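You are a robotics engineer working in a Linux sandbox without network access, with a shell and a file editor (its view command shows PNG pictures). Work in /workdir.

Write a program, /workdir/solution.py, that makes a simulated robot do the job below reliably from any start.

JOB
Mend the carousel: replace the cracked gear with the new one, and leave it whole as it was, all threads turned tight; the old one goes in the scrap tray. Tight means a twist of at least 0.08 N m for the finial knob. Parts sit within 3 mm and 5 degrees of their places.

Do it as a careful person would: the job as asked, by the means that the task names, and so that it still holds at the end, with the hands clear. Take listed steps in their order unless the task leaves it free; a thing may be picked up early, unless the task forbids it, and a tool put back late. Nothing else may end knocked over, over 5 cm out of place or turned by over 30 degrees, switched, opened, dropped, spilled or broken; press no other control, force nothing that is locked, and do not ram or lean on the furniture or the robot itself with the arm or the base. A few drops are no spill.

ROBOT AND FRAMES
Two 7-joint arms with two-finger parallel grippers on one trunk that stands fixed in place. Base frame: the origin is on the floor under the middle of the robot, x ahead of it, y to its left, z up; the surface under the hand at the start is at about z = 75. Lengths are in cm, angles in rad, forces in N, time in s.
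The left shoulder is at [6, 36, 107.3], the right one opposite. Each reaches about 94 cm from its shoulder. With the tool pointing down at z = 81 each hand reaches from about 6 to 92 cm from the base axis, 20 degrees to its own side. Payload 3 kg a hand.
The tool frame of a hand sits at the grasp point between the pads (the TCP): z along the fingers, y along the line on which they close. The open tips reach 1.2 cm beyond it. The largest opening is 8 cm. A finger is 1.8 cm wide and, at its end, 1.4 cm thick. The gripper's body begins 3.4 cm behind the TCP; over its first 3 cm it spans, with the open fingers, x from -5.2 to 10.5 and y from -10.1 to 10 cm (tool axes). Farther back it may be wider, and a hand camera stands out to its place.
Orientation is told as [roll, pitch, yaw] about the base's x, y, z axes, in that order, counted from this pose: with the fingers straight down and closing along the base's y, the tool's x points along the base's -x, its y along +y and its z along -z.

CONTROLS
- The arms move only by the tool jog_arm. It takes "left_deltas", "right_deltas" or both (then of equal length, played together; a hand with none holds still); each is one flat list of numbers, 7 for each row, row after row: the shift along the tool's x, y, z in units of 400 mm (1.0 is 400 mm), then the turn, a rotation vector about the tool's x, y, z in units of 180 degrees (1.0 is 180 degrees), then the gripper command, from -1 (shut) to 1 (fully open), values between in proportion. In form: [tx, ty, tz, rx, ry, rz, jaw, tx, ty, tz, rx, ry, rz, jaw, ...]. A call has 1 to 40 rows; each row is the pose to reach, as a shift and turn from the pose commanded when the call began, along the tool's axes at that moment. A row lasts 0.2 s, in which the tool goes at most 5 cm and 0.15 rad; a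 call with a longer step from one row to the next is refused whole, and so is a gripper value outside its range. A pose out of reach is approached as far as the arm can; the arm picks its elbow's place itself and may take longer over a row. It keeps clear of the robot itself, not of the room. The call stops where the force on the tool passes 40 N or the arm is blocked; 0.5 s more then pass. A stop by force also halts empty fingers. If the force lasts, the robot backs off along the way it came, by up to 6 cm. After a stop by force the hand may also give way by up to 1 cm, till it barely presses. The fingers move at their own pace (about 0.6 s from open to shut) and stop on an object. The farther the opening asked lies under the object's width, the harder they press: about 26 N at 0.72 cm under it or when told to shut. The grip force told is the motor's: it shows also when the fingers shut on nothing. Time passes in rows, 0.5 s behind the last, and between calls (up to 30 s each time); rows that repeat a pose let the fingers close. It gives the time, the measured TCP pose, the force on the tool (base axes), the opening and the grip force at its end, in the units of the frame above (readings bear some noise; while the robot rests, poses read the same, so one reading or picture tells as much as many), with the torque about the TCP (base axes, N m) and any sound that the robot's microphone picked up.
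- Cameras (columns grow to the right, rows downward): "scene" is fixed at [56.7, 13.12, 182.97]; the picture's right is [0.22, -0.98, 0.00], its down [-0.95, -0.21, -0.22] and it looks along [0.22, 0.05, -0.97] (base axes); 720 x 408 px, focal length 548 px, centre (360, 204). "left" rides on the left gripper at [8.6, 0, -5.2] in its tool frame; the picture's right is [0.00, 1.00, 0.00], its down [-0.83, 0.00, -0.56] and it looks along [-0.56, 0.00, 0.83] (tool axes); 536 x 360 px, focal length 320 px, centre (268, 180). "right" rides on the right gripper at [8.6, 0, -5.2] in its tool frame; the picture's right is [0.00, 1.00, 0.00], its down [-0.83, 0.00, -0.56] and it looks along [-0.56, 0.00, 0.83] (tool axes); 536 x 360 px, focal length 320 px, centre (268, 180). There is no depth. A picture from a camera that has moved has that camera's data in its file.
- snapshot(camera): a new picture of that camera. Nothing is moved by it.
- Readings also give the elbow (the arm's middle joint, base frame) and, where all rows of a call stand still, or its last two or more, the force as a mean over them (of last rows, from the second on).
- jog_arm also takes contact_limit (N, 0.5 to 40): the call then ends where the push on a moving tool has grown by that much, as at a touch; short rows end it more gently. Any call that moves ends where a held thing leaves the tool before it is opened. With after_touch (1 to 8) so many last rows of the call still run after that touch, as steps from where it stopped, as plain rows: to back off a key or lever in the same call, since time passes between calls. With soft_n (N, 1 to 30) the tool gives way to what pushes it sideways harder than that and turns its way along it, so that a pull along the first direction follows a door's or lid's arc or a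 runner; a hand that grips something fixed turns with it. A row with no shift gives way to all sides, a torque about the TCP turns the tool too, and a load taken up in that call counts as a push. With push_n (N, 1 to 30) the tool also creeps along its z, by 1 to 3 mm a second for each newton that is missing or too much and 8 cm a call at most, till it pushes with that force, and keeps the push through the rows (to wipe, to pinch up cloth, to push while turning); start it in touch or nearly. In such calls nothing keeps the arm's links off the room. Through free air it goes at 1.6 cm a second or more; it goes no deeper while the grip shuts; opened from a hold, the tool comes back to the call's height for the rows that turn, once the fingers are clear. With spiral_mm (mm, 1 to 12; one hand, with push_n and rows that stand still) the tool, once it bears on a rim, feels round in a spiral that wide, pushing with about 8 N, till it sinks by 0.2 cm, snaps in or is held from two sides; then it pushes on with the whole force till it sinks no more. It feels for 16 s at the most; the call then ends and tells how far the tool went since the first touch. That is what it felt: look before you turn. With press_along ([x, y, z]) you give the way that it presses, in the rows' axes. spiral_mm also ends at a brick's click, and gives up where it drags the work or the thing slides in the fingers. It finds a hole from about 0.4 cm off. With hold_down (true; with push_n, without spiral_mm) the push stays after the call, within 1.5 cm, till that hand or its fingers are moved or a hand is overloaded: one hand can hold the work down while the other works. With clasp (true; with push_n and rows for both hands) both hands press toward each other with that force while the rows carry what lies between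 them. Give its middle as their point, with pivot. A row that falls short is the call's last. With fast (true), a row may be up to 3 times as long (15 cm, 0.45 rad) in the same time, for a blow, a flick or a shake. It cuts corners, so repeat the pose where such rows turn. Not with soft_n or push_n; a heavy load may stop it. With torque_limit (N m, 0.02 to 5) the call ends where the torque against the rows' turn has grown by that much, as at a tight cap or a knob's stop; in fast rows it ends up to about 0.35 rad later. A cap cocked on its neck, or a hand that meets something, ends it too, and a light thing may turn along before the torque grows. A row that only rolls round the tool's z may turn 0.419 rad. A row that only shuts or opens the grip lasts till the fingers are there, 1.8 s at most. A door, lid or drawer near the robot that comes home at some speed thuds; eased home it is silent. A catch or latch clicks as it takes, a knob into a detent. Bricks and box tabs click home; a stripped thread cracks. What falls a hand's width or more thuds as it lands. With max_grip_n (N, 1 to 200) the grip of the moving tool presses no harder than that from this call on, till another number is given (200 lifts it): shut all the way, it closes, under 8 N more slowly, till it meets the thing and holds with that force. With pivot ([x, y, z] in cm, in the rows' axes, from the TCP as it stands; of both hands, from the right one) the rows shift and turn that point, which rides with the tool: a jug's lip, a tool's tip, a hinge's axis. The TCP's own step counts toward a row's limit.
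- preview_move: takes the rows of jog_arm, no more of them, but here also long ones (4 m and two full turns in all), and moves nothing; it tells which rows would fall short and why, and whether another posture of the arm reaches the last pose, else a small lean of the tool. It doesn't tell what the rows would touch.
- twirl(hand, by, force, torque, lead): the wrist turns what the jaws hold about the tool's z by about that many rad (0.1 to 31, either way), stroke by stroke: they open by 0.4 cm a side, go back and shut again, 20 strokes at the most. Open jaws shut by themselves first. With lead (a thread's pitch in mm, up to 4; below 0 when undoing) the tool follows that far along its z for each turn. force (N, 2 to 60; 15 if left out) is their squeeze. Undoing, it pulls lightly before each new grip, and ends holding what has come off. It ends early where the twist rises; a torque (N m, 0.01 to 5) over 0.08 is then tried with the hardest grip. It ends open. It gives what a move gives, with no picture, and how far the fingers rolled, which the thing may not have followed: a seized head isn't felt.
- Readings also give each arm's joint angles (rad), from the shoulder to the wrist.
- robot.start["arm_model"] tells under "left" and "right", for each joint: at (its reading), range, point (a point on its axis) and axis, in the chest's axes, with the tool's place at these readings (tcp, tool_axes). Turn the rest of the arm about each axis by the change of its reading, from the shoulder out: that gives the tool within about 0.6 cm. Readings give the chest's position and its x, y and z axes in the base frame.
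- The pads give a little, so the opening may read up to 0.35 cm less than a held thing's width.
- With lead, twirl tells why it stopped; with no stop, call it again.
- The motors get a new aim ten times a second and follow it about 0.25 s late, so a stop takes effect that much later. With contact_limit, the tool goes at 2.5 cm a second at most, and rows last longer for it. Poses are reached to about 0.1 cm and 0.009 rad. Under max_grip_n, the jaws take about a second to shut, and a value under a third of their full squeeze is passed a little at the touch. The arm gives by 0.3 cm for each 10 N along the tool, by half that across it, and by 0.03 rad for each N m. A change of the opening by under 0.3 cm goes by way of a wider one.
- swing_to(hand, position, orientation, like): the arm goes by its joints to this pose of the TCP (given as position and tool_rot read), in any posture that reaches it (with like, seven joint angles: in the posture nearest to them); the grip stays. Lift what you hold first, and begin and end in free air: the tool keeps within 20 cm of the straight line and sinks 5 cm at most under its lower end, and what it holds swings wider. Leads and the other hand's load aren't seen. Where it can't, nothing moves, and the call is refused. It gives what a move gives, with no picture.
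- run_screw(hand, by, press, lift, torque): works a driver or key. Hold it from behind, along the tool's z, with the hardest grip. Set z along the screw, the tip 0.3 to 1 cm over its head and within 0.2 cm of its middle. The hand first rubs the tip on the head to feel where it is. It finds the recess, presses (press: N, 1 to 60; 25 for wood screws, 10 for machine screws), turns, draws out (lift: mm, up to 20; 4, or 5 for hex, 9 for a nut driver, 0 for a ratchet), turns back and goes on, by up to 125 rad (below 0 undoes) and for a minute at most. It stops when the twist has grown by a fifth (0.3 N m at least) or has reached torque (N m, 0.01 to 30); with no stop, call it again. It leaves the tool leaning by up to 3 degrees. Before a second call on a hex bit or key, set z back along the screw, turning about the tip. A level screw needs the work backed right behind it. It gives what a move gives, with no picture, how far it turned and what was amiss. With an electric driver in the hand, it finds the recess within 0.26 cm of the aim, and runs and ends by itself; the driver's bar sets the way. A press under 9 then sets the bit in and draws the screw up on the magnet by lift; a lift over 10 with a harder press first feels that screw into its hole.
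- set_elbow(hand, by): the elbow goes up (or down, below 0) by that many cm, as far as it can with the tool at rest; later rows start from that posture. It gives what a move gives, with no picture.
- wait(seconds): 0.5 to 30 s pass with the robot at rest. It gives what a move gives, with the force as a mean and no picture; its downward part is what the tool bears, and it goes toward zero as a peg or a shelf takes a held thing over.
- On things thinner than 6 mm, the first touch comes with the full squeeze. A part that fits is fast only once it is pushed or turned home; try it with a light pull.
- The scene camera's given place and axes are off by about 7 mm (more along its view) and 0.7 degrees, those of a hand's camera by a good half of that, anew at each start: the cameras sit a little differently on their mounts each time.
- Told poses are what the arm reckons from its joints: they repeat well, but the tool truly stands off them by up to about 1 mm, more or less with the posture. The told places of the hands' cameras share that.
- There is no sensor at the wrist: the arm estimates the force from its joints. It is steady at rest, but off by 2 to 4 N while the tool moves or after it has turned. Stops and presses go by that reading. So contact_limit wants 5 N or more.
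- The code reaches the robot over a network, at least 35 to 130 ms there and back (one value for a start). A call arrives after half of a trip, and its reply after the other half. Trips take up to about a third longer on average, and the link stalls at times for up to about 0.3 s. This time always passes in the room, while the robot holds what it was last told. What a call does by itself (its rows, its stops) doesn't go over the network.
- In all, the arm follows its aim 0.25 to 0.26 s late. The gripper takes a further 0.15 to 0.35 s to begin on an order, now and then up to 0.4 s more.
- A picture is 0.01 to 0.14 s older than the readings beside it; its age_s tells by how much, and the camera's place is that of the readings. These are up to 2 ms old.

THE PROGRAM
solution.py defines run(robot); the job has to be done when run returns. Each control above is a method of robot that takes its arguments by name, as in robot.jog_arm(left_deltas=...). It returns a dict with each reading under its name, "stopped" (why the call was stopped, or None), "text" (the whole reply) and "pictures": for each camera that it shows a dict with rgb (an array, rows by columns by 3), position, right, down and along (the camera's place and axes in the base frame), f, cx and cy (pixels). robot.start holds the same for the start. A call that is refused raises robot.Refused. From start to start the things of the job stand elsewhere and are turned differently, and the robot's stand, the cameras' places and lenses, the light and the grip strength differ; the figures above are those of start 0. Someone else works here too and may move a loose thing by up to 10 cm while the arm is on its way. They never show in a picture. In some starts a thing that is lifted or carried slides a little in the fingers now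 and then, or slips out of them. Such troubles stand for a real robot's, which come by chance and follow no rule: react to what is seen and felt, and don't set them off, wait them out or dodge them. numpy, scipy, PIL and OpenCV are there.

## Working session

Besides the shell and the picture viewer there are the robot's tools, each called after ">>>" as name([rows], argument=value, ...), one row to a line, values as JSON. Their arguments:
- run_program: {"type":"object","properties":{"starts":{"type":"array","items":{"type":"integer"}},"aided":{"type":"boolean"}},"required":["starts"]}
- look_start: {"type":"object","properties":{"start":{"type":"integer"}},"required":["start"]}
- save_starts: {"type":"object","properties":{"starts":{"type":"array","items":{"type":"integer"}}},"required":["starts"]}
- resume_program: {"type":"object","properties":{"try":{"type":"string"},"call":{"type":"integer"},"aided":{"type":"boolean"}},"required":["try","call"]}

Start 0 reads:
time: 0.0
left_position: [56.54, 36.97, 110.14]
left_tool_rot: [0.0, 0.0, 0.0]
left_ft_force: [0.0, 0.0, 0.0]
left_ft_torque: [0.0, 0.0, 0.0]
left_finger_gap: 8.01
left_grasp_force: 0.0
left_joint angles: [0.026, -0.148, -0.044, 2.161, -0.007, 1.129, -0.014]
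left_elbow: [9.49, 36.3, 139.8]
right_position: [63.78, -16.93, 106.19]
right_tool_rot: [0.0, 0.0, 0.0]
right_ft_force: [0.0, 0.0, 0.0]
right_ft_torque: [0.0, 0.0, 0.0]
right_finger_gap: 8.01
right_grasp_force: 0.0
right_joint angles: [0.251, 0.188, 0.072, 1.848, -0.014, 1.105, 0.328]
right_elbow: [19.4, -31.89, 136.8]
chest position: [-0.01, -0.01, 107.3]
chest axes: [[1.0, 0.0, 0.0], [0.0, 1.0, 0.0], [0.0, 0.0, 1.0]]
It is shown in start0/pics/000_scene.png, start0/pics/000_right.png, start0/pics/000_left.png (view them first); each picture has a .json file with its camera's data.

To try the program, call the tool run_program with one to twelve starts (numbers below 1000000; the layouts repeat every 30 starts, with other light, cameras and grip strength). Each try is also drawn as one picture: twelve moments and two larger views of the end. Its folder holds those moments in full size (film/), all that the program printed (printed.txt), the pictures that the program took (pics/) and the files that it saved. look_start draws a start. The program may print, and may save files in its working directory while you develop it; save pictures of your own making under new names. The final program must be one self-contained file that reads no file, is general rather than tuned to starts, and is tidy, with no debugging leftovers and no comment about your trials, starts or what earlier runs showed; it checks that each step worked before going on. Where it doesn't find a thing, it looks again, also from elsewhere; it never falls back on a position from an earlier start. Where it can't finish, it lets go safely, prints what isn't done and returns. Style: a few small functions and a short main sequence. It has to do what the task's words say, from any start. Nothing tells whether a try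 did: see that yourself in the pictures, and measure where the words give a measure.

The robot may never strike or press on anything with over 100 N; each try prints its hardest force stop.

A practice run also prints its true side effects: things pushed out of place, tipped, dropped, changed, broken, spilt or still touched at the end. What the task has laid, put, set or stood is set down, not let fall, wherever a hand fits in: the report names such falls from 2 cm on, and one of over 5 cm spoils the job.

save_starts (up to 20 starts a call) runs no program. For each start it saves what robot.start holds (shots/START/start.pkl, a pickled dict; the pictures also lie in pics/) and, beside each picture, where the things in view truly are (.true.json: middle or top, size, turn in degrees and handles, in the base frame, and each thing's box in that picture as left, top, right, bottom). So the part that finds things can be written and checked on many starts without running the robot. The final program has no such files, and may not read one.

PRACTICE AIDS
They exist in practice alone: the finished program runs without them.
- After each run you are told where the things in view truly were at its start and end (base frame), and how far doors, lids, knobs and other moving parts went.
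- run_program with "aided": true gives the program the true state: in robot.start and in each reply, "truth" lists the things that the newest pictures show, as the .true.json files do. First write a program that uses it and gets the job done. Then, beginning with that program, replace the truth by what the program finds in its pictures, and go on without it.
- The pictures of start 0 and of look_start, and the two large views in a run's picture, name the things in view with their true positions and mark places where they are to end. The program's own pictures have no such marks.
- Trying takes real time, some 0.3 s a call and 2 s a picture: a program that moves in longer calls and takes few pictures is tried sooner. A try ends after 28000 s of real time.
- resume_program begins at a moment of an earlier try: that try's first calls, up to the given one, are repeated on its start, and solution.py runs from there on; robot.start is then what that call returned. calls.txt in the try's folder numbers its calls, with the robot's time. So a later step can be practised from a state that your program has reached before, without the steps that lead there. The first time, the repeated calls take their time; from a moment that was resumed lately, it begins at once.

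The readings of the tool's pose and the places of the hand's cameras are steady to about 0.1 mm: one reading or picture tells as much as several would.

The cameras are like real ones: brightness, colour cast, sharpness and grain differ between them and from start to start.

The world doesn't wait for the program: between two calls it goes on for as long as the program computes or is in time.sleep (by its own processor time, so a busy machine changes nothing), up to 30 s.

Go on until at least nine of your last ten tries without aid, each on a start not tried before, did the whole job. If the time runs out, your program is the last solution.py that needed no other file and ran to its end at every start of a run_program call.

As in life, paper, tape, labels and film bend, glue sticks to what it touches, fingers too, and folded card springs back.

```bash
cd /workdir; ls -laR . | head -50; cat start0/pics/*.json; nproc; free -g; python3 -c "import cv2, numpy, scipy; print(cv2.__version__, numpy.__version__, scipy.__version__)"; pip list 2>/dev/null
```

```text
.:
total 16
drwxr-xr-x  4 agent agent 4096 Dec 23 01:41 .
drwxr-xr-x 22 root  root  4096 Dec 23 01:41 ..
drwxr-xr-x  2 agent agent 4096 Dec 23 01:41 pics
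drwxr-xr-x  3 agent agent 4096 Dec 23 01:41 start0

./pics:
total 8
drwxr-xr-x 2 agent agent 4096 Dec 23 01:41 .
drwxr-xr-x 4 agent agent 4096 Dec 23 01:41 ..

./start0:
total 12
drwxr-xr-x 3 agent agent 4096 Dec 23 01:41 .
drwxr-xr-x 4 agent agent 4096 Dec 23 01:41 ..
drwxr-xr-x 2 agent agent 4096 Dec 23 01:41 pics

./start0/pics:
total 848
drwxr-xr-x 2 agent agent   4096 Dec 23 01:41 .
drwxr-xr-x 3 agent agent   4096 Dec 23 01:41 ..
-rw-r--r-- 1 agent agent    190 Jan  1  1970 000_left.json
-rw-r--r-- 1 agent agent 234094 Jan  1  1970 000_left.png
-rw-r--r-- 1 agent agent    194 Jan  1  1970 000_right.json
-rw-r--r-- 1 agent agent 197443 Jan  1  1970 000_right.png
-rw-r--r-- 1 agent agent    195 Jan  1  1970 000_scene.json
-rw-r--r-- 1 agent agent 407709 Jan  1  1970 000_scene.png
{"position": [48.0, 36.97, 115.34], "right": [0.0007, 1.0, 0.0014], "down": [0.827, -0.0013, 0.5624], "along": [0.5624, 0.0008, -0.827], "f": 320.0, "cx": 268.0, "cy": 180.0, "age_s": 0.075}{"position": [55.13, -17.08, 111.28], "right": [0.0004, 1.0, 0.0018], "down": [0.8272, -0.0014, 0.5619], "along": [0.5619, 0.0012, -0.8272], "f": 320.0, "cx": 268.0, "cy": 180.0, "age_s": 0.089}{"position": [56.7, 13.12, 182.97], "right": [0.2187, -0.9758, 0.0], "down": [-0.9513, -0.2132, -0.2228], "along": [0.2174, 0.0487, -0.9749], "f": 547.8, "cx": 360.0, "cy": 204.0, "age_s": 0.085}2
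               total        used        free      shared  buff/cache   available
Mem:               3           0           3           0           0           3
Swap:              0           0           0
4.12.0 2.3.5 1.16.1
```

View /workdir/start0/pics/000_scene.png

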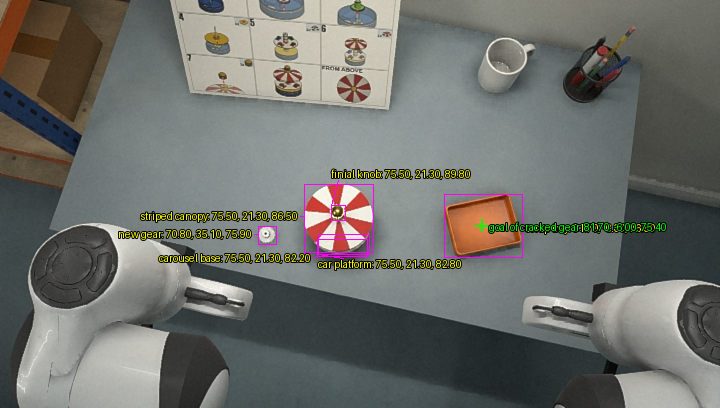

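View /workdir/start0/pics/000_right.png

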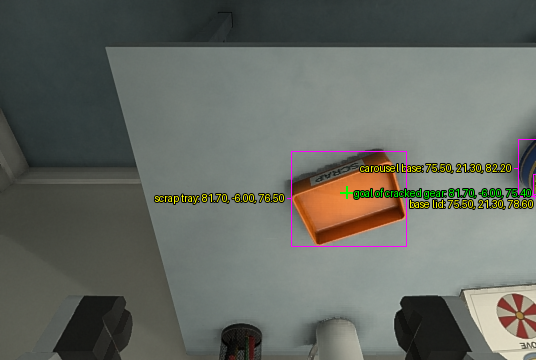

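View /workdir/start0/pics/000_left.png

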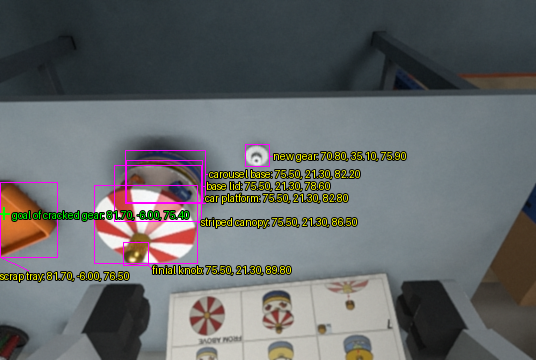

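>>> save_starts(starts=[0,1,2,3,4,5,6,7,8,9,10,11,12,13,14,15,16,17,18,19])

```text
shots/0: start.pkl, pics/000_scene.true.json, pics/000_right.true.json, pics/000_left.true.json
shots/1: start.pkl, pics/000_scene.true.json, pics/000_right.true.json, pics/000_left.true.json
shots/2: start.pkl, pics/000_scene.true.json, pics/000_right.true.json, pics/000_left.true.json
shots/3: start.pkl, pics/000_scene.true.json, pics/000_right.true.json, pics/000_left.true.json
shots/4: start.pkl, pics/000_scene.true.json, pics/000_right.true.json, pics/000_left.true.json
shots/5: start.pkl, pics/000_scene.true.json, pics/000_right.true.json, pics/000_left.true.json
shots/6: start.pkl, pics/000_scene.true.json, pics/000_right.true.json, pics/000_left.true.json
shots/7: start.pkl, pics/000_scene.true.json, pics/000_right.true.json, pics/000_left.true.json
shots/8: start.pkl, pics/000_scene.true.json, pics/000_right.true.json, pics/000_left.true.json
shots/9: start.pkl, pics/000_scene.true.json, pics/000_right.true.json, pics/000_left.true.json
shots/10: start.pkl, pics/000_scene.true.json, pics/000_right.true.json, pics/000_left.true.json
shots/11: start.pkl, pics/000_scene.true.json, pics/000_right.true.json, pics/000_left.true.json
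shots/12: start.pkl, pics/000_scene.true.json, pics/000_right.true.json, pics/000_left.true.json
shots/13: start.pkl, pics/000_scene.true.json, pics/000_right.true.json, pics/000_left.true.json
shots/14: start.pkl, pics/000_scene.true.json, pics/000_right.true.json, pics/000_left.true.json
shots/15: start.pkl, pics/000_scene.true.json, pics/000_right.true.json, pics/000_left.true.json
shots/16: start.pkl, pics/000_scene.true.json, pics/000_right.true.json, pics/000_left.true.json
shots/17: start.pkl, pics/000_scene.true.json, pics/000_right.true.json, pics/000_left.true.json
shots/18: start.pkl, pics/000_scene.true.json, pics/000_right.true.json, pics/000_left.true.json
shots/19: start.pkl, pics/000_scene.true.json, pics/000_right.true.json, pics/000_left.true.json
```

>>> save_starts(starts=[20,21,22,23,24,25,26,27,28,29])

```text
shots/20: start.pkl, pics/000_scene.true.json, pics/000_right.true.json, pics/000_left.true.json
shots/21: start.pkl, pics/000_scene.true.json, pics/000_right.true.json, pics/000_left.true.json
shots/22: start.pkl, pics/000_scene.true.json, pics/000_right.true.json, pics/000_left.true.json
shots/23: start.pkl, pics/000_scene.true.json, pics/000_right.true.json, pics/000_left.true.json
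shots/24: start.pkl, pics/000_scene.true.json, pics/000_right.true.json, pics/000_left.true.json
shots/25: start.pkl, pics/000_scene.true.json, pics/000_right.true.json, pics/000_left.true.json
shots/26: start.pkl, pics/000_scene.true.json, pics/000_right.true.json, pics/000_left.true.json
shots/27: start.pkl, pics/000_scene.true.json, pics/000_right.true.json, pics/000_left.true.json
shots/28: start.pkl, pics/000_scene.true.json, pics/000_right.true.json, pics/000_left.true.json
shots/29: start.pkl, pics/000_scene.true.json, pics/000_right.true.json, pics/000_left.true.json
```

```bash
cd /workdir; ls shots/0/pics; cat shots/0/pics/000_scene.true.json; echo; python3 -c "
import pickle
s=pickle.load(open('shots/0/start.pkl','rb'))
for k,v in s.items():
    if k!='pictures': print(k, repr(v))
for k,v in s['pictures'].items(): print(k,{a:(b if a!='rgb' else b.shape) for a,b in v.items()})
"
```

```text
000_left.json
000_left.png
000_left.true.json
000_right.json
000_right.png
000_right.true.json
000_scene.json
000_scene.png
000_scene.true.json
{"time_s": 0.0, "things": [{"name": "carousel base", "centre": [75.5, 21.3, 82.2], "size": [11.6, 11.6, 14.3], "yaw": -57.0, "tilt": 0, "foot_top_z": [75.0, 89.3], "box": [317, 239, 367, 256]}, {"name": "base lid", "centre": [75.5, 21.3, 78.6], "size": [11.6, 11.6, 2.0], "yaw": -57.0, "tilt": 0, "foot_top_z": [77.6, 79.6]}, {"name": "car platform", "centre": [75.5, 21.3, 82.8], "size": [12.0, 12.0, 6.1], "yaw": -57.0, "tilt": 0, "foot_top_z": [79.7, 85.8], "box": [318, 234, 369, 254]}, {"name": "striped canopy", "centre": [75.5, 21.3, 86.5], "size": [12.4, 12.4, 4.2], "yaw": -57.0, "tilt": 0, "foot_top_z": [84.4, 88.6], "box": [304, 184, 373, 252]}, {"name": "new gear", "centre": [70.8, 35.1, 75.9], "size": [3.1, 3.1, 1.8], "yaw":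 -169.0, "tilt": 0, "foot_top_z": [75.0, 76.8], "box": [258, 226, 276, 244]}, {"name": "finial knob", "centre": [75.5, 21.3, 89.8], "size": [2.4, 2.4, 2.1], "yaw": -57.0, "tilt": 0, "foot_top_z": [88.7, 90.8], "box": [331, 205, 345, 220]}, {"name": "scrap tray", "top": [81.7, -6.0, 75.4], "size": [12.0, 9.0], "yaw": -65.0}, {"name": "scrap tray", "centre": [81.7, -6.0, 76.5], "size": [13.0, 10.0, 3.0], "yaw": -65.0, "tilt": 0, "foot_top_z": [75.0, 78.0], "box": [444, 194, 522, 257]}]}
stopped None
text 'time: 0.0\nleft_position: [56.54, 36.97, 110.14]\nleft_tool_rot: [0.0, 0.0, 0.0]\nleft_ft_force: [0.0, 0.0, 0.0]\nleft_ft_torque: [0.0, 0.0, 0.0]\nleft_finger_gap: 8.01\nleft_grasp_force: 0.0\nleft_joint angles: [0.026, -0.148, -0.044, 2.161, -0.007, 1.129, -0.014]\nleft_elbow: [9.49, 36.3, 139.8]\nright_position: [63.78, -16.93, 106.19]\nright_tool_rot: [0.0, 0.0, 0.0]\nright_ft_force: [0.0, 0.0, 0.0]\nright_ft_torque: [0.0, 0.0, 0.0]\nright_finger_gap: 8.01\nright_grasp_force: 0.0\nright_joint angles: [0.251, 0.188, 0.072, 1.848, -0.014, 1.105, 0.328]\nright_elbow: [19.4, -31.89, 136.8]\nchest position: [-0.01, -0.01, 107.3]\nchest axes: [[1.0, 0.0, 0.0], [0.0, 1.0, 0.0], [0.0, 0.0, 1.0]]'
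time 0.0
left_position [56.54, 36.97, 110.14]
left_tool_rot [0.0, 0.0, 0.0]
left_ft_force [0.0, 0.0, 0.0]
left_ft_torque [0.0, 0.0, 0.0]
left_finger_gap 8.01
left_grasp_force 0.0
left_joint angles [0.026, -0.148, -0.044, 2.161, -0.007, 1.129, -0.014]
left_elbow [9.49, 36.3, 139.8]
right_position [63.78, -16.93, 106.19]
right_tool_rot [0.0, 0.0, 0.0]
right_ft_force [0.0, 0.0, 0.0]
right_ft_torque [0.0, 0.0, 0.0]
right_finger_gap 8.01
right_grasp_force 0.0
right_joint angles [0.251, 0.188, 0.072, 1.848, -0.014, 1.105, 0.328]
right_elbow [19.4, -31.89, 136.8]
chest position [-0.01, -0.01, 107.3]
chest axes [[1.0, 0.0, 0.0], [0.0, 1.0, 0.0], [0.0, 0.0, 1.0]]
arm_model {'left': {'at': [0.02635, -0.14835, -0.04328, 2.16072, -0.00698, 1.12888, -0.01379], 'range': [[-2.86234, 2.86234], [-1.72788, 1.72788], [-2.86234, 2.86234], [0.10472, 3.03687], [-2.86234, 2.86234], [-0.57596, 3.12414], [-3.64774, 2.07694]], 'point': [[6.0, 36.0, 0.0], [6.0, 36.0, 0.0], [1.33, 36.12, 31.25], [9.49, 36.27, 32.47], [47.73, 36.84, 23.52], [47.73, 36.84, 23.52], [56.53, 36.96, 12.82]], 'axis': [[0.0, 0.0, -1.0], [0.0263, 0.9997, 0.0], [0.1478, -0.0039, -0.989], [-0.0165, 0.9998, -0.0064], [-0.904, -0.0122, 0.4274], [-0.0135, 0.9999, -0.0001], [-0.0003, 0.0001, 1.0]], 'slides': [False, False, False, False, False, False, False], 'tcp': [56.53, 36.96, 2.82], 'tool_axes': [[-1.0, 0.0002, -0.0003], [0.0002, 1.0, -0.0001], [0.0003, -0.0001, -1.0]]}, 'right': {'at': [0.25185, 0.18902, 0.07138, 1.84865, -0.01484, 1.10427, 0.32865], 'range': [[-2.86234, 2.86234], [-1.72788, 1.72788], [-2.86234, 2.86234], [0.10472, 3.03687], [-2.86234, 2.86234], [-0.57596, 3.12414], [-3.64774, 2.07694]], 'point': [[6.0, -36.0, 0.0], [6.0, -36.0, 0.0], [11.75, -34.52, 31.04], [19.43, -31.94, 29.49], [55.44, -19.79, 19.59], [55.44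, -19.79, 19.59], [63.78, -16.95, 8.89]], 'axis': [[0.0, 0.0, 1.0], [-0.2491, 0.9685, 0.0], [0.1819, 0.0468, 0.9822], [-0.3163, 0.9486, 0.0134], [0.8454, 0.2882, -0.4497], [-0.3226, 0.9465, 0.0002], [0.0001, 0.0002, -1.0]], 'slides': [False, False, False, False, False, False, False], 'tcp': [63.78, -16.95, -1.11], 'tool_axes': [[-1.0, 0.0001, -0.0001], [0.0001, 1.0, 0.0002], [0.0001, 0.0002, -1.0]]}}
scene {'position': array([ 56.7 ,  13.12, 182.97]), 'right': array([ 0.2187, -0.9758,  0.    ]), 'down': array([-0.9513, -0.2132, -0.2228]), 'along': array([ 0.2174,  0.0487, -0.9749]), 'f': 547.8, 'cx': 360.0, 'cy': 204.0, 'age_s': 0.085, 'rgb': (408, 720, 3)}
right {'position': array([ 55.13, -17.08, 111.28]), 'right': array([4.0e-04, 1.0e+00, 1.8e-03]), 'down': array([ 0.8272, -0.0014,  0.5619]), 'along': array([ 0.5619,  0.0012, -0.8272]), 'f': 320.0, 'cx': 268.0, 'cy': 180.0, 'age_s': 0.089, 'rgb': (360, 536, 3)}
left {'position': array([ 48.  ,  36.97, 115.34]), 'right': array([7.0e-04, 1.0e+00, 1.4e-03]), 'down': array([ 0.827 , -0.0013,  0.5624]), 'along': array([ 5.624e-01,  8.000e-04, -8.270e-01]), 'f': 320.0, 'cx': 268.0, 'cy': 180.0, 'age_s': 0.075, 'rgb': (360, 536, 3)}
```

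```bash
cd /workdir; cat > tab.py <<'E'
import pickle, json, numpy as np, cv2
for s in range(30):
    st=pickle.load(open(f'shots/{s}/start.pkl','rb'))
    d={}
    for c in ('left','right','scene'):
        for t in json.load(open(f'shots/{s}/pics/000_{c}.true.json'))['things']:
            if 'centre' in t: d[t['name']]=t
    print(s, 'L',st['left_position'],'R',st['right_position'], 'cam',st['pictures']['scene']['position'], st['pictures']['scene']['f'], st['pictures']['left']['f'], st['chest position'])
    for k,t in d.items(): print('     ',k,t['centre'],t['size'],t['yaw'],t['foot_top_z'])
ims=[pickle.load(open(f'shots/{s}/start.pkl','rb'))['pictures']['scene']['rgb'] for s in range(30)]
print(set(i.shape for i in ims))
for k in range(3):
    sub=ims[k*10:k*10+10]+[ims[0]*0]*2
    m=np.vstack([np.hstack(sub[r*3:r*3+3]) for r in range(4)])
    cv2.imwrite(f'pics/m{k}.png',m[...,::-1])
E
python3 tab.py > tab.txt; head -64 tab.txt; grep -v '^ ' tab.txt; grep 'carousel base' tab.txt;  grep 'new gear' tab.txt
```

```text
0 L [56.54, 36.97, 110.14] R [63.78, -16.93, 106.19] cam [ 56.7   13.12 182.97] 547.8 320.0 [-0.01, -0.01, 107.3]
      carousel base [75.5, 21.3, 82.2] [11.6, 11.6, 14.3] -57.0 [75.0, 89.3]
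      base lid [75.5, 21.3, 78.6] [11.6, 11.6, 2.0] -57.0 [77.6, 79.6]
      car platform [75.5, 21.3, 82.8] [12.0, 12.0, 6.1] -57.0 [79.7, 85.8]
      striped canopy [75.5, 21.3, 86.5] [12.4, 12.4, 4.2] -57.0 [84.4, 88.6]
      new gear [70.8, 35.1, 75.9] [3.1, 3.1, 1.8] -169.0 [75.0, 76.8]
      finial knob [75.5, 21.3, 89.8] [2.4, 2.4, 2.1] -57.0 [88.7, 90.8]
      scrap tray [81.7, -6.0, 76.5] [13.0, 10.0, 3.0] -65.0 [75.0, 78.0]
1 L [48.29, 33.63, 110.96] R [51.56, -11.5, 112.23] cam [ 55.69 127.19 168.87] 560.5 320.0 [0.0, -0.0, 107.32]
      carousel base [84.8, 22.1, 82.2] [11.6, 11.6, 14.3] -122.0 [75.0, 89.3]
      base lid [84.8, 22.1, 78.6] [11.6, 11.6, 2.0] -122.0 [77.6, 79.6]
      car platform [84.8, 22.1, 82.8] [12.0, 12.0, 6.1] -122.0 [79.7, 85.8]
      striped canopy [84.8, 22.1, 86.5] [12.4, 12.4, 4.2] -122.0 [84.4, 88.6]
      new gear [71.6, 44.0, 75.9] [3.1, 3.1, 1.8] -139.0 [75.0, 76.8]
      finial knob [84.8, 22.1, 89.8] [2.4, 2.4, 2.1] -122.0 [88.7, 90.8]
2 L [60.52, 22.18, 106.13] R [54.16, -23.25, 112.89] cam [ 18.57 -63.03 108.82] 540.2 320.0 [0.0, -0.01, 107.29]
      carousel base [69.0, 5.4, 82.2] [11.6, 11.6, 14.3] -135.0 [75.0, 89.3]
      base lid [69.0, 5.4, 78.6] [11.6, 11.6, 2.0] -135.0 [77.6, 79.6]
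      car platform [69.0, 5.4, 82.8] [12.0, 12.0, 6.1] -135.0 [79.7, 85.8]
      striped canopy [69.0, 5.4, 86.5] [12.4, 12.4, 4.2] -135.0 [84.4, 88.6]
      new gear [81.1, 4.2, 75.9] [3.1, 3.1, 1.8] -137.0 [75.0, 76.8]
      finial knob [69.0, 5.4, 89.8] [2.4, 2.4, 2.1] -135.0 [88.7, 90.8]
      leaflet [97.3, 21.9, 88.3] [42.0, 19.3, 26.5] -92.0 [75.0, 101.5]
      scrap tray [73.8, -14.6, 76.5] [13.0, 10.0, 3.0] -82.0 [75.0, 78.0]
3 L [53.92, 31.31, 111.24] R [56.22, -24.95, 110.33] cam [ 45.8   98.11 174.68] 560.5 320.0 [0.01, 0.01, 107.3]
      carousel base [78.9, 9.5, 82.2] [11.6, 11.6, 14.3] -71.0 [75.0, 89.3]
      base lid [78.9, 9.5, 78.6] [11.6, 11.6, 2.0] -71.0 [77.6, 79.6]
      car platform [78.9, 9.5, 82.8] [12.0, 12.0, 6.1] -71.0 [79.7, 85.8]
      striped canopy [78.9, 9.5, 86.5] [12.4, 12.4, 4.2] -71.0 [84.4, 88.6]
      new gear [84.3, 31.1, 75.9] [3.1, 3.1, 1.8] -112.0 [75.0, 76.8]
      finial knob [78.9, 9.5, 89.8] [2.4, 2.4, 2.1] -71.0 [88.7, 90.8]
4 L [41.16, 34.36, 113.62] R [64.89, -17.81, 106.37] cam [ 54.01  86.76 159.01] 560.5 320.0 [0.01, -0.01, 107.31]
      carousel base [83.5, 19.8, 82.2] [11.6, 11.6, 14.3] -138.0 [75.0, 89.3]
      base lid [83.5, 19.8, 78.6] [11.6, 11.6, 2.0] -138.0 [77.6, 79.6]
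      car platform [83.5, 19.8, 82.8] [12.0, 12.0, 6.1] -138.0 [79.7, 85.8]
      striped canopy [83.5, 19.8, 86.5] [12.4, 12.4, 4.2] -138.0 [84.4, 88.6]
      new gear [85.2, 37.2, 75.9] [3.1, 3.1, 1.8] -119.0 [75.0, 76.8]
      finial knob [83.5, 19.8, 89.8] [2.4, 2.4, 2.1] -138.0 [88.7, 90.8]
      scrap tray [70.4, -6.0, 76.5] [13.0, 10.0, 3.0] -118.0 [75.0, 78.0]
5 L [54.53, 42.98, 113.66] R [49.91, -12.4, 110.7] cam [ 11.23 -83.29 119.21] 560.5 320.0 [-0.02, -0.0, 107.28]
      carousel base [78.7, 18.8, 82.2] [11.6, 11.6, 14.3] -96.0 [75.0, 89.3]
      base lid [78.7, 18.8, 78.6] [11.6, 11.6, 2.0] -96.0 [77.6, 79.6]
      car platform [78.7, 18.8, 82.8] [12.0, 12.0, 6.1] -96.0 [79.7, 85.8]
      striped canopy [78.7, 18.8, 86.5] [12.4, 12.4, 4.2] -96.0 [84.4, 88.6]
      new gear [73.1, 31.7, 75.9] [3.1, 3.1, 1.8] 76.0 [75.0, 76.8]
      finial knob [78.7, 18.8, 89.8] [2.4, 2.4, 2.1] -96.0 [88.7, 90.8]
6 L [43.38, 30.39, 114.88] R [62.48, -19.96, 108.49] cam [-14.48 137.39 181.77] 560.5 320.0 [-0.02, -0.01, 107.31]
      carousel base [80.0, 13.8, 82.2] [11.6, 11.6, 14.3] -66.0 [75.0, 89.3]
      base lid [80.0, 13.8, 78.6] [11.6, 11.6, 2.0] -66.0 [77.6, 79.6]
      car platform [80.0, 13.8, 82.8] [12.0, 12.0, 6.1] -66.0 [79.7, 85.8]
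      striped canopy [80.0, 13.8, 86.5] [12.4, 12.4, 4.2] -66.0 [84.4, 88.6]
      new gear [69.3, 30.0, 75.9] [3.1, 3.1, 1.8] 167.0 [75.0, 76.8]
      finial knob [80.0, 13.8, 89.8] [2.4, 2.4, 2.1] -66.0 [88.7, 90.8]
      scrap tray [75.1, -12.2, 76.5] [13.0, 10.0, 3.0] -115.0 [75.0, 78.0]
7 L [47.35, 33.28, 110.08] R [66.08, -14.78, 116.51] cam [ 51.41 116.39 157.76] 560.5 320.0 [-0.01, -0.0, 107.32]
      carousel base [74.7, 20.0, 82.2] [11.6, 11.6, 14.3] -97.0 [75.0, 89.3]
      base lid [74.7, 20.0, 78.6] [11.6, 11.6, 2.0] -97.0 [77.6, 79.6]
      car platform [74.7, 20.0, 82.8] [12.0, 12.0, 6.1] -97.0 [79.7, 85.8]
      striped canopy [74.7, 20.0, 86.5] [12.4, 12.4, 4.2] -97.0 [84.4, 88.6]
      new gear [72.7, -1.1, 75.9] [3.1, 3.1, 1.8] -72.0 [75.0, 76.8]
      finial knob [74.7, 20.0, 89.8] [2.4, 2.4, 2.1] -97.0 [88.7, 90.8]
8 L [54.29, 25.01, 106.78] R [60.62, -22.27, 106.5] cam [  0.27 -89.72 130.07] 560.5 320.0 [-0.01, -0.0, 107.3]
      carousel base [75.4, 0.6, 82.2] [11.6, 11.6, 14.3] -152.0 [75.0, 89.3]
      base lid [75.4, 0.6, 78.6] [11.6, 11.6, 2.0] -152.0 [77.6, 79.6]
0 L [56.54, 36.97, 110.14] R [63.78, -16.93, 106.19] cam [ 56.7   13.12 182.97] 547.8 320.0 [-0.01, -0.01, 107.3]
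1 L [48.29, 33.63, 110.96] R [51.56, -11.5, 112.23] cam [ 55.69 127.19 168.87] 560.5 320.0 [0.0, -0.0, 107.32]
2 L [60.52, 22.18, 106.13] R [54.16, -23.25, 112.89] cam [ 18.57 -63.03 108.82] 540.2 320.0 [0.0, -0.01, 107.29]
3 L [53.92, 31.31, 111.24] R [56.22, -24.95, 110.33] cam [ 45.8   98.11 174.68] 560.5 320.0 [0.01, 0.01, 107.3]
4 L [41.16, 34.36, 113.62] R [64.89, -17.81, 106.37] cam [ 54.01  86.76 159.01] 560.5 320.0 [0.01, -0.01, 107.31]
5 L [54.53, 42.98, 113.66] R [49.91, -12.4, 110.7] cam [ 11.23 -83.29 119.21] 560.5 320.0 [-0.02, -0.0, 107.28]
6 L [43.38, 30.39, 114.88] R [62.48, -19.96, 108.49] cam [-14.48 137.39 181.77] 560.5 320.0 [-0.02, -0.01, 107.31]
7 L [47.35, 33.28, 110.08] R [66.08, -14.78, 116.51] cam [ 51.41 116.39 157.76] 560.5 320.0 [-0.01, -0.0, 107.32]
8 L [54.29, 25.01, 106.78] R [60.62, -22.27, 106.5] cam [  0.27 -89.72 130.07] 560.5 320.0 [-0.01, -0.0, 107.3]
9 L [53.62, 41.2, 107.44] R [52.59, -15.17, 108.7] cam [  2.16 108.89 118.44] 560.5 320.0 [-0.0, -0.0, 107.3]
10 L [45.8, 31.09, 113.37] R [53.89, -20.23, 107.8] cam [-16.28  65.83 154.54] 560.5 320.0 [0.01, 0.0, 107.29]
11 L [53.05, 38.35, 108.55] R [40.87, -3.11, 108.66] cam [ 40.7  -58.71 117.32] 497.8 320.0 [-0.01, -0.01, 107.32]
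12 L [56.76, 40.47, 109.81] R [63.31, -4.2, 113.7] cam [  0.39 -73.76 119.8 ] 560.5 320.0 [-0.0, 0.01, 107.29]
13 L [55.93, 25.67, 112.45] R [55.35, -13.32, 113.16] cam [ 43.89 114.86 155.32] 560.5 320.0 [-0.01, 0.0, 107.31]
14 L [41.08, 36.15, 112.25] R [52.64, -4.82, 114.11] cam [   6.67 -101.98  189.06] 560.5 320.0 [0.01, -0.01, 107.31]
15 L [39.45, 34.37, 112.49] R [57.34, 0.39, 108.24] cam [  7.21 -74.44 121.27] 560.5 320.0 [-0.0, 0.01, 107.29]
16 L [45.79, 28.97, 111.89] R [53.19, -11.71, 109.42] cam [ 56.33 -61.45 121.44] 507.2 320.0 [-0.01, -0.01, 107.3]
17 L [44.59, 26.65, 113.37] R [63.83, -24.21, 109.93] cam [  1.29 112.35 140.71] 560.5 320.0 [0.01, 0.01, 107.3]
18 L [48.03, 34.38, 112.61] R [56.39, -13.64, 111.84] cam [ 52.28 -67.92 117.1 ] 469.6 320.0 [-0.0, 0.01, 107.3]
19 L [58.47, 34.37, 114.34] R [50.24, -16.92, 114.63] cam [ 12.76 -52.34 111.02] 518.2 320.0 [0.01, -0.0, 107.3]
20 L [45.72, 32.53, 105.68] R [49.87, -14.3, 108.96] cam [ -5.65 -74.27 129.4 ] 560.5 320.0 [-0.01, 0.0, 107.3]
21 L [49.9, 36.02, 110.39] R [54.34, -17.1, 111.46] cam [ 14.31 -89.25 117.49] 560.5 320.0 [-0.0, 0.01, 107.3]
22 L [47.2, 26.81, 110.94] R [53.15, -16.09, 105.83] cam [ -1.81  94.33 166.1 ] 560.5 320.0 [0.01, -0.01, 107.3]
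23 L [53.39, 37.6, 105.84] R [61.86, -11.28, 108.21] cam [ 15.65  84.1  116.63] 560.5 320.0 [0.01, 0.0, 107.29]
24 L [49.85, 26.15, 108.88] R [59.14, -18.14, 106.09] cam [ 37.78  87.15 170.77] 560.5 320.0 [-0.01, 0.0, 107.31]
25 L [43.55, 30.9, 109.05] R [60.6, -16.93, 109.56] cam [ 19.61 -97.   123.29] 560.5 320.0 [0.01, -0.0, 107.31]
26 L [47.72, 31.73, 107.48] R [55.12, -12.15, 115.76] cam [ 39.55 -86.59 155.58] 560.5 320.0 [0.01, 0.01, 107.28]
27 L [43.33, 43.93, 113.97] R [48.51, 0.13, 111.7] cam [ 45.68 -92.36 134.12] 560.5 320.0 [-0.01, 0.0, 107.3]
28 L [55.0, 33.69, 116.2] R [64.13, -25.2, 116.05] cam [ 24.4  -64.94 112.61] 514.0 320.0 [0.01, -0.01, 107.31]
29 L [50.73, 27.39, 112.01] R [57.08, -14.77, 111.1] cam [ 57.82  91.44 148.61] 491.4 320.0 [0.02, -0.01, 107.3]
{(408, 720, 3)}
      carousel base [75.5, 21.3, 82.2] [11.6, 11.6, 14.3] -57.0 [75.0, 89.3]
      carousel base [84.8, 22.1, 82.2] [11.6, 11.6, 14.3] -122.0 [75.0, 89.3]
      carousel base [69.0, 5.4, 82.2] [11.6, 11.6, 14.3] -135.0 [75.0, 89.3]
      carousel base [78.9, 9.5, 82.2] [11.6, 11.6, 14.3] -71.0 [75.0, 89.3]
      carousel base [83.5, 19.8, 82.2] [11.6, 11.6, 14.3] -138.0 [75.0, 89.3]
      carousel base [78.7, 18.8, 82.2] [11.6, 11.6, 14.3] -96.0 [75.0, 89.3]
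      carousel base [80.0, 13.8, 82.2] [11.6, 11.6, 14.3] -66.0 [75.0, 89.3]
      carousel base [74.7, 20.0, 82.2] [11.6, 11.6, 14.3] -97.0 [75.0, 89.3]
      carousel base [75.4, 0.6, 82.2] [11.6, 11.6, 14.3] -152.0 [75.0, 89.3]
      carousel base [68.8, 16.8, 82.2] [11.6, 11.6, 14.3] -126.0 [75.0, 89.3]
      carousel base [77.0, 12.3, 82.2] [11.6, 11.6, 14.3] -82.0 [75.0, 89.3]
      carousel base [71.6, 21.9, 82.2] [11.6, 11.6, 14.3] -59.0 [75.0, 89.3]
      carousel base [80.9, 28.7, 82.2] [11.6, 11.6, 14.3] -67.0 [75.0, 89.3]
      carousel base [80.9, 10.0, 82.2] [11.6, 11.6, 14.3] -101.0 [75.0, 89.3]
      carousel base [74.8, 20.9, 82.2] [11.6, 11.6, 14.3] -48.0 [75.0, 89.3]
      carousel base [77.6, 28.7, 82.2] [11.6, 11.6, 14.3] -20.0 [75.0, 89.3]
      carousel base [81.1, 23.4, 82.2] [11.6, 11.6, 14.3] -67.0 [75.0, 89.3]
      carousel base [73.7, 7.8, 82.2] [11.6, 11.6, 14.3] -111.0 [75.0, 89.3]
      carousel base [70.1, 17.9, 82.2] [11.6, 11.6, 14.3] -54.0 [75.0, 89.3]
      carousel base [79.5, 7.9, 82.2] [11.6, 11.6, 14.3] -109.0 [75.0, 89.3]
      carousel base [71.5, 17.0, 82.2] [11.6, 11.6, 14.3] -67.0 [75.0, 89.3]
      carousel base [74.2, 14.7, 82.2] [11.6, 11.6, 14.3] -81.0 [75.0, 89.3]
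      carousel base [78.7, 16.2, 82.2] [11.6, 11.6, 14.3] -57.0 [75.0, 89.3]
      carousel base [80.1, 19.9, 82.2] [11.6, 11.6, 14.3] 180.0 [75.0, 89.3]
      carousel base [81.0, 11.3, 82.2] [11.6, 11.6, 14.3] -129.0 [75.0, 89.3]
      carousel base [75.0, 15.1, 82.2] [11.6, 11.6, 14.3] -130.0 [75.0, 89.3]
      carousel base [79.1, 10.1, 82.2] [11.6, 11.6, 14.3] -57.0 [75.0, 89.3]
      carousel base [67.9, 26.0, 82.2] [11.6, 11.6, 14.3] -43.0 [75.0, 89.3]
      carousel base [71.7, 12.5, 82.2] [11.6, 11.6, 14.3] -88.0 [75.0, 89.3]
      carousel base [76.3, 10.9, 82.2] [11.6, 11.6, 14.3] -40.0 [75.0, 89.3]
      new gear [70.8, 35.1, 75.9] [3.1, 3.1, 1.8] -169.0 [75.0, 76.8]
      new gear [71.6, 44.0, 75.9] [3.1, 3.1, 1.8] -139.0 [75.0, 76.8]
      new gear [81.1, 4.2, 75.9] [3.1, 3.1, 1.8] -137.0 [75.0, 76.8]
      new gear [84.3, 31.1, 75.9] [3.1, 3.1, 1.8] -112.0 [75.0, 76.8]
      new gear [85.2, 37.2, 75.9] [3.1, 3.1, 1.8] -119.0 [75.0, 76.8]
      new gear [73.1, 31.7, 75.9] [3.1, 3.1, 1.8] 76.0 [75.0, 76.8]
      new gear [69.3, 30.0, 75.9] [3.1, 3.1, 1.8] 167.0 [75.0, 76.8]
      new gear [72.7, -1.1, 75.9] [3.1, 3.1, 1.8] -72.0 [75.0, 76.8]
      new gear [77.0, 14.1, 75.9] [3.1, 3.1, 1.8] 146.0 [75.0, 76.8]
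      new gear [74.4, -2.1, 75.9] [3.1, 3.1, 1.8] 7.0 [75.0, 76.8]
      new gear [76.2, 27.8, 75.9] [3.1, 3.1, 1.8] 39.0 [75.0, 76.8]
      new gear [67.9, 35.4, 75.9] [3.1, 3.1, 1.8] 22.0 [75.0, 76.8]
      new gear [69.9, 15.9, 75.9] [3.1, 3.1, 1.8] 174.0 [75.0, 76.8]
      new gear [84.0, 23.1, 75.9] [3.1, 3.1, 1.8] 90.0 [75.0, 76.8]
      new gear [87.8, 18.8, 75.9] [3.1, 3.1, 1.8] -109.0 [75.0, 76.8]
      new gear [78.2, 46.5, 75.9] [3.1, 3.1, 1.8] -143.0 [75.0, 76.8]
      new gear [74.0, 34.4, 75.9] [3.1, 3.1, 1.8] -85.0 [75.0, 76.8]
      new gear [80.8, 20.0, 75.9] [3.1, 3.1, 1.8] -8.0 [75.0, 76.8]
      new gear [83.1, 12.9, 75.9] [3.1, 3.1, 1.8] -124.0 [75.0, 76.8]
      new gear [87.0, -7.7, 75.9] [3.1, 3.1, 1.8] -175.0 [75.0, 76.8]
      new gear [74.6, 34.7, 75.9] [3.1, 3.1, 1.8] 174.0 [75.0, 76.8]
      new gear [68.9, 25.3, 75.9] [3.1, 3.1, 1.8] 167.0 [75.0, 76.8]
      new gear [83.8, 31.7, 75.9] [3.1, 3.1, 1.8] 37.0 [75.0, 76.8]
      new gear [81.1, 35.3, 75.9] [3.1, 3.1, 1.8] 111.0 [75.0, 76.8]
      new gear [71.0, 29.4, 75.9] [3.1, 3.1, 1.8] 144.0 [75.0, 76.8]
      new gear [72.5, 29.7, 75.9] [3.1, 3.1, 1.8] -104.0 [75.0, 76.8]
      new gear [64.5, 18.6, 75.9] [3.1, 3.1, 1.8] 170.0 [75.0, 76.8]
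      new gear [85.7, 18.2, 75.9] [3.1, 3.1, 1.8] -50.0 [75.0, 76.8]
      new gear [89.2, 16.7, 75.9] [3.1, 3.1, 1.8] 179.0 [75.0, 76.8]
      new gear [62.9, 20.9, 75.9] [3.1, 3.1, 1.8] -51.0 [75.0, 76.8]
```

View /workdir/pics/m0.png

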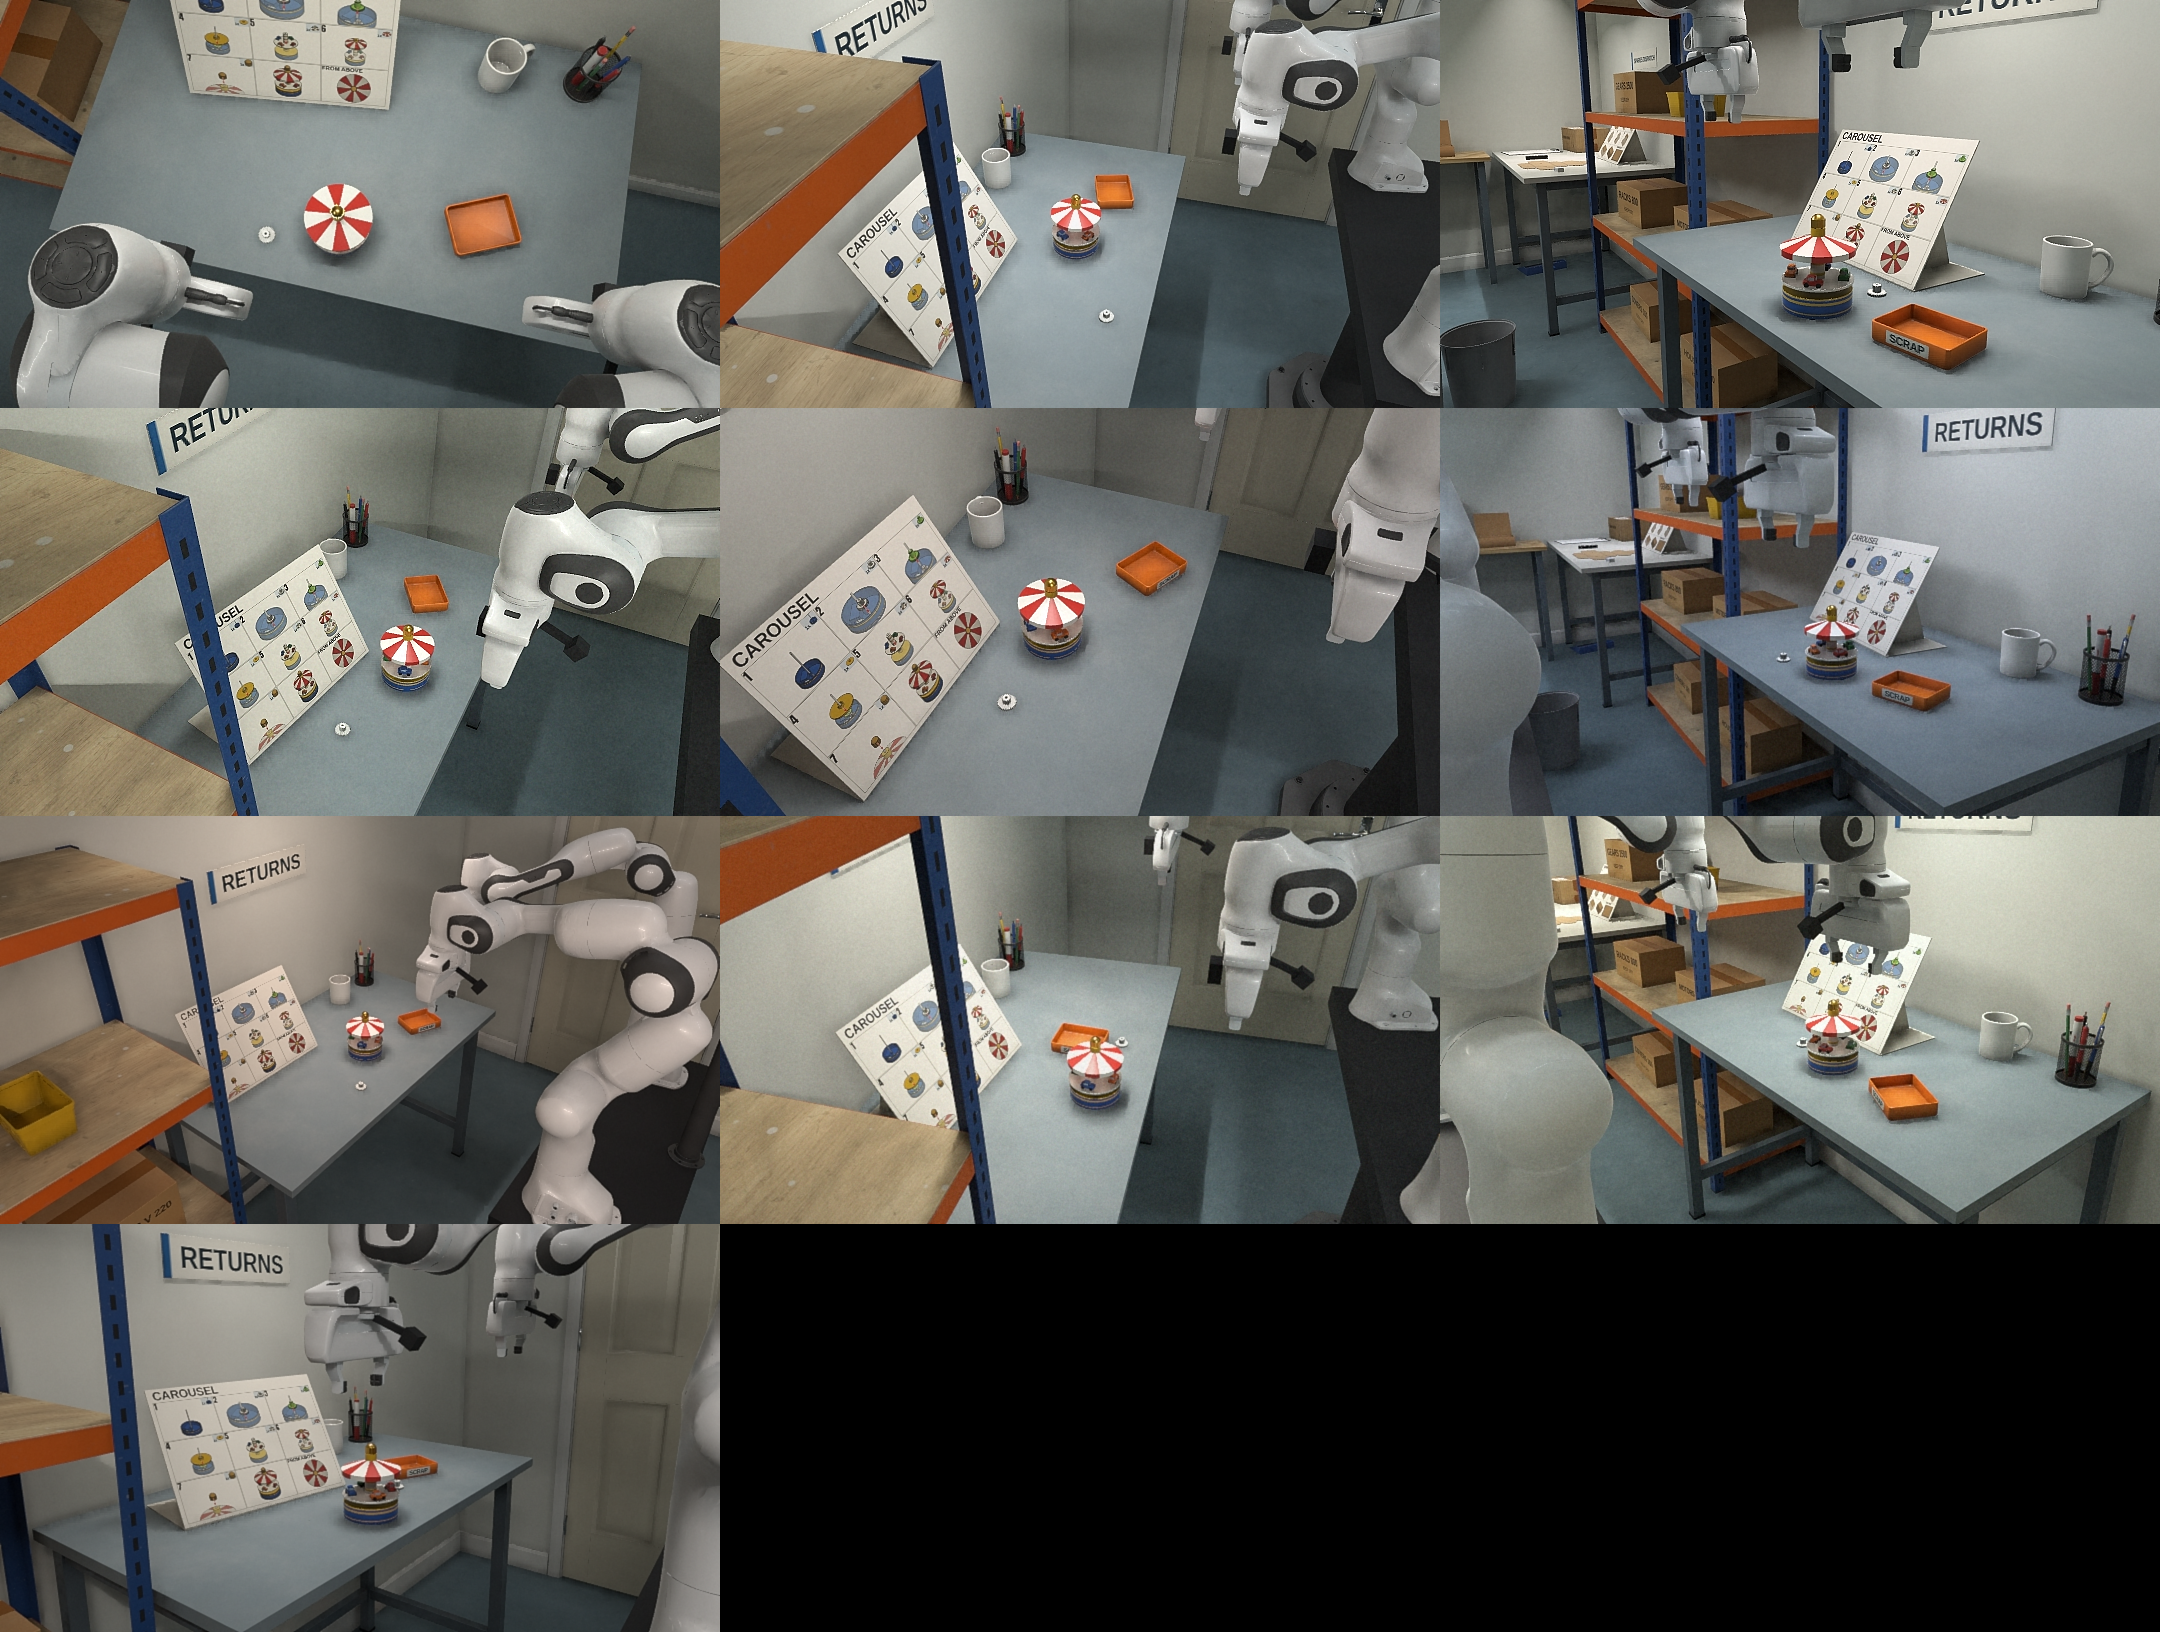

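```bash
cd /workdir; cat > lib0.py <<'E'
import numpy as np, cv2, json, pickle
from scipy.spatial.transform import Rotation as Rot
R0=np.diag([-1.,1,-1])
def rot(r=0,p=0,y=0): return Rot.from_euler('xyz',[r,p,y]).as_matrix()@R0
class Arm:
    def __init__(s,robot,side):
        s.r=robot; s.side=side; s.last=robot.start; s.jaw=1.0
    def get(s,k): return np.array(s.last[f'{s.side}_{k}'],float)
    @property
    def pos(s): return s.get('position')
    @property
    def R(s): return rot(*s.get('tool_rot'))
    def rep(s,tag=''):
        l=s.last
        extra=[x for x in l['text'].split('\n') if not x.startswith(('left_','right_','chest','time'))]
        print(tag,'t',l['time'],'p',s.pos,'rot',s.get('tool_rot'),'F',s.get('ft_force'),'T',s.get('ft_torque'),'gap',s.get('finger_gap'),'g',s.get('grasp_force'),'stop',l['stopped'],extra)
    def move(s,p=None,R=None,gap=None,step=4.0,ang=0.13,hold=0,**kw):
        p=s.pos if p is None else np.array(p,float); R=s.R if R is None else R
        if gap is not None: s.jaw=gap/4-1
        d=s.R.T@(p-s.pos); w=Rot.from_matrix(s.R.T@R).as_rotvec()
        n=int(max(1,np.ceil(np.linalg.norm(d)/step),np.ceil(np.linalg.norm(w)/ang)))
        n=min(n,40-hold)
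        rows=[]
        for i in list(range(1,n+1))+[n]*hold: rows+=list(d*i/n/40)+list(w*i/n/np.pi)+[s.jaw]
        s.last=s.r.jog_arm(**{s.side+'_deltas':[float(x) for x in rows]},**kw)
        s.rep('move')
        return s.last
    def call(s,name,**kw):
        s.last=getattr(s.r,name)(**kw); s.rep(name); return s.last
    def snap(s,name=None,cam=None):
        cam=cam or s.side
        o=s.r.snapshot(camera=cam)
        pic=o['pictures'][cam]
        if name: pickle.dump(o,open(name+'.pkl','wb'))
        if 'truth' in o:
            for t in (o['truth']['things'] if isinstance(o['truth'],dict) and 'things' in o['truth'] else o['truth']): print('    ',t)
        return pic
    def aim(s,target,dist,elev,yaw=0):
        """camera looks at target from dist, at elevation elev (rad), heading yaw"""
        R=rot(0,elev-np.arctan2(.827,.562),yaw)
        along=R@np.array([-.562,0,.827])
        cam=np.array(target)-dist*along
        return cam-R@np.array([8.6,0,-5.2]),R
E
cat lib0.py > solution.py; cat >> solution.py <<'E'
def run(robot):
    print(robot.start.get('truth'))
    L=Arm(robot,'left'); Rr=Arm(robot,'right')
    C=np.array([75.5,21.3,83])
    L.move(*L.aim([107,36,88],32,0.7,0)); print(L.last.keys(), L.last['pictures'].keys()); L.snap('leaf')
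    for i,(y,z) in enumerate([(44,94),(28,94),(44,84),(28,84)]):
        L.move(*L.aim([107+(z-88)*.55,y,z],19,0.7,0)); L.snap(f'leaf{i}')
    L.move([60,36,105],rot())
    L.move(*L.aim(C,22,0.5,0)); L.snap('c1')
    L.move(*L.aim(C,22,0.1,0)); L.snap('c2')
    L.move([60,36,100],rot())
    L.move([70.8,35.1,80],rot());L.snap('g1')
    L.move([70.8,35.1,100],rot())
    L.move([75.5,21.3,95],rot());L.snap('c3')
E
```

```text
(no output)
```

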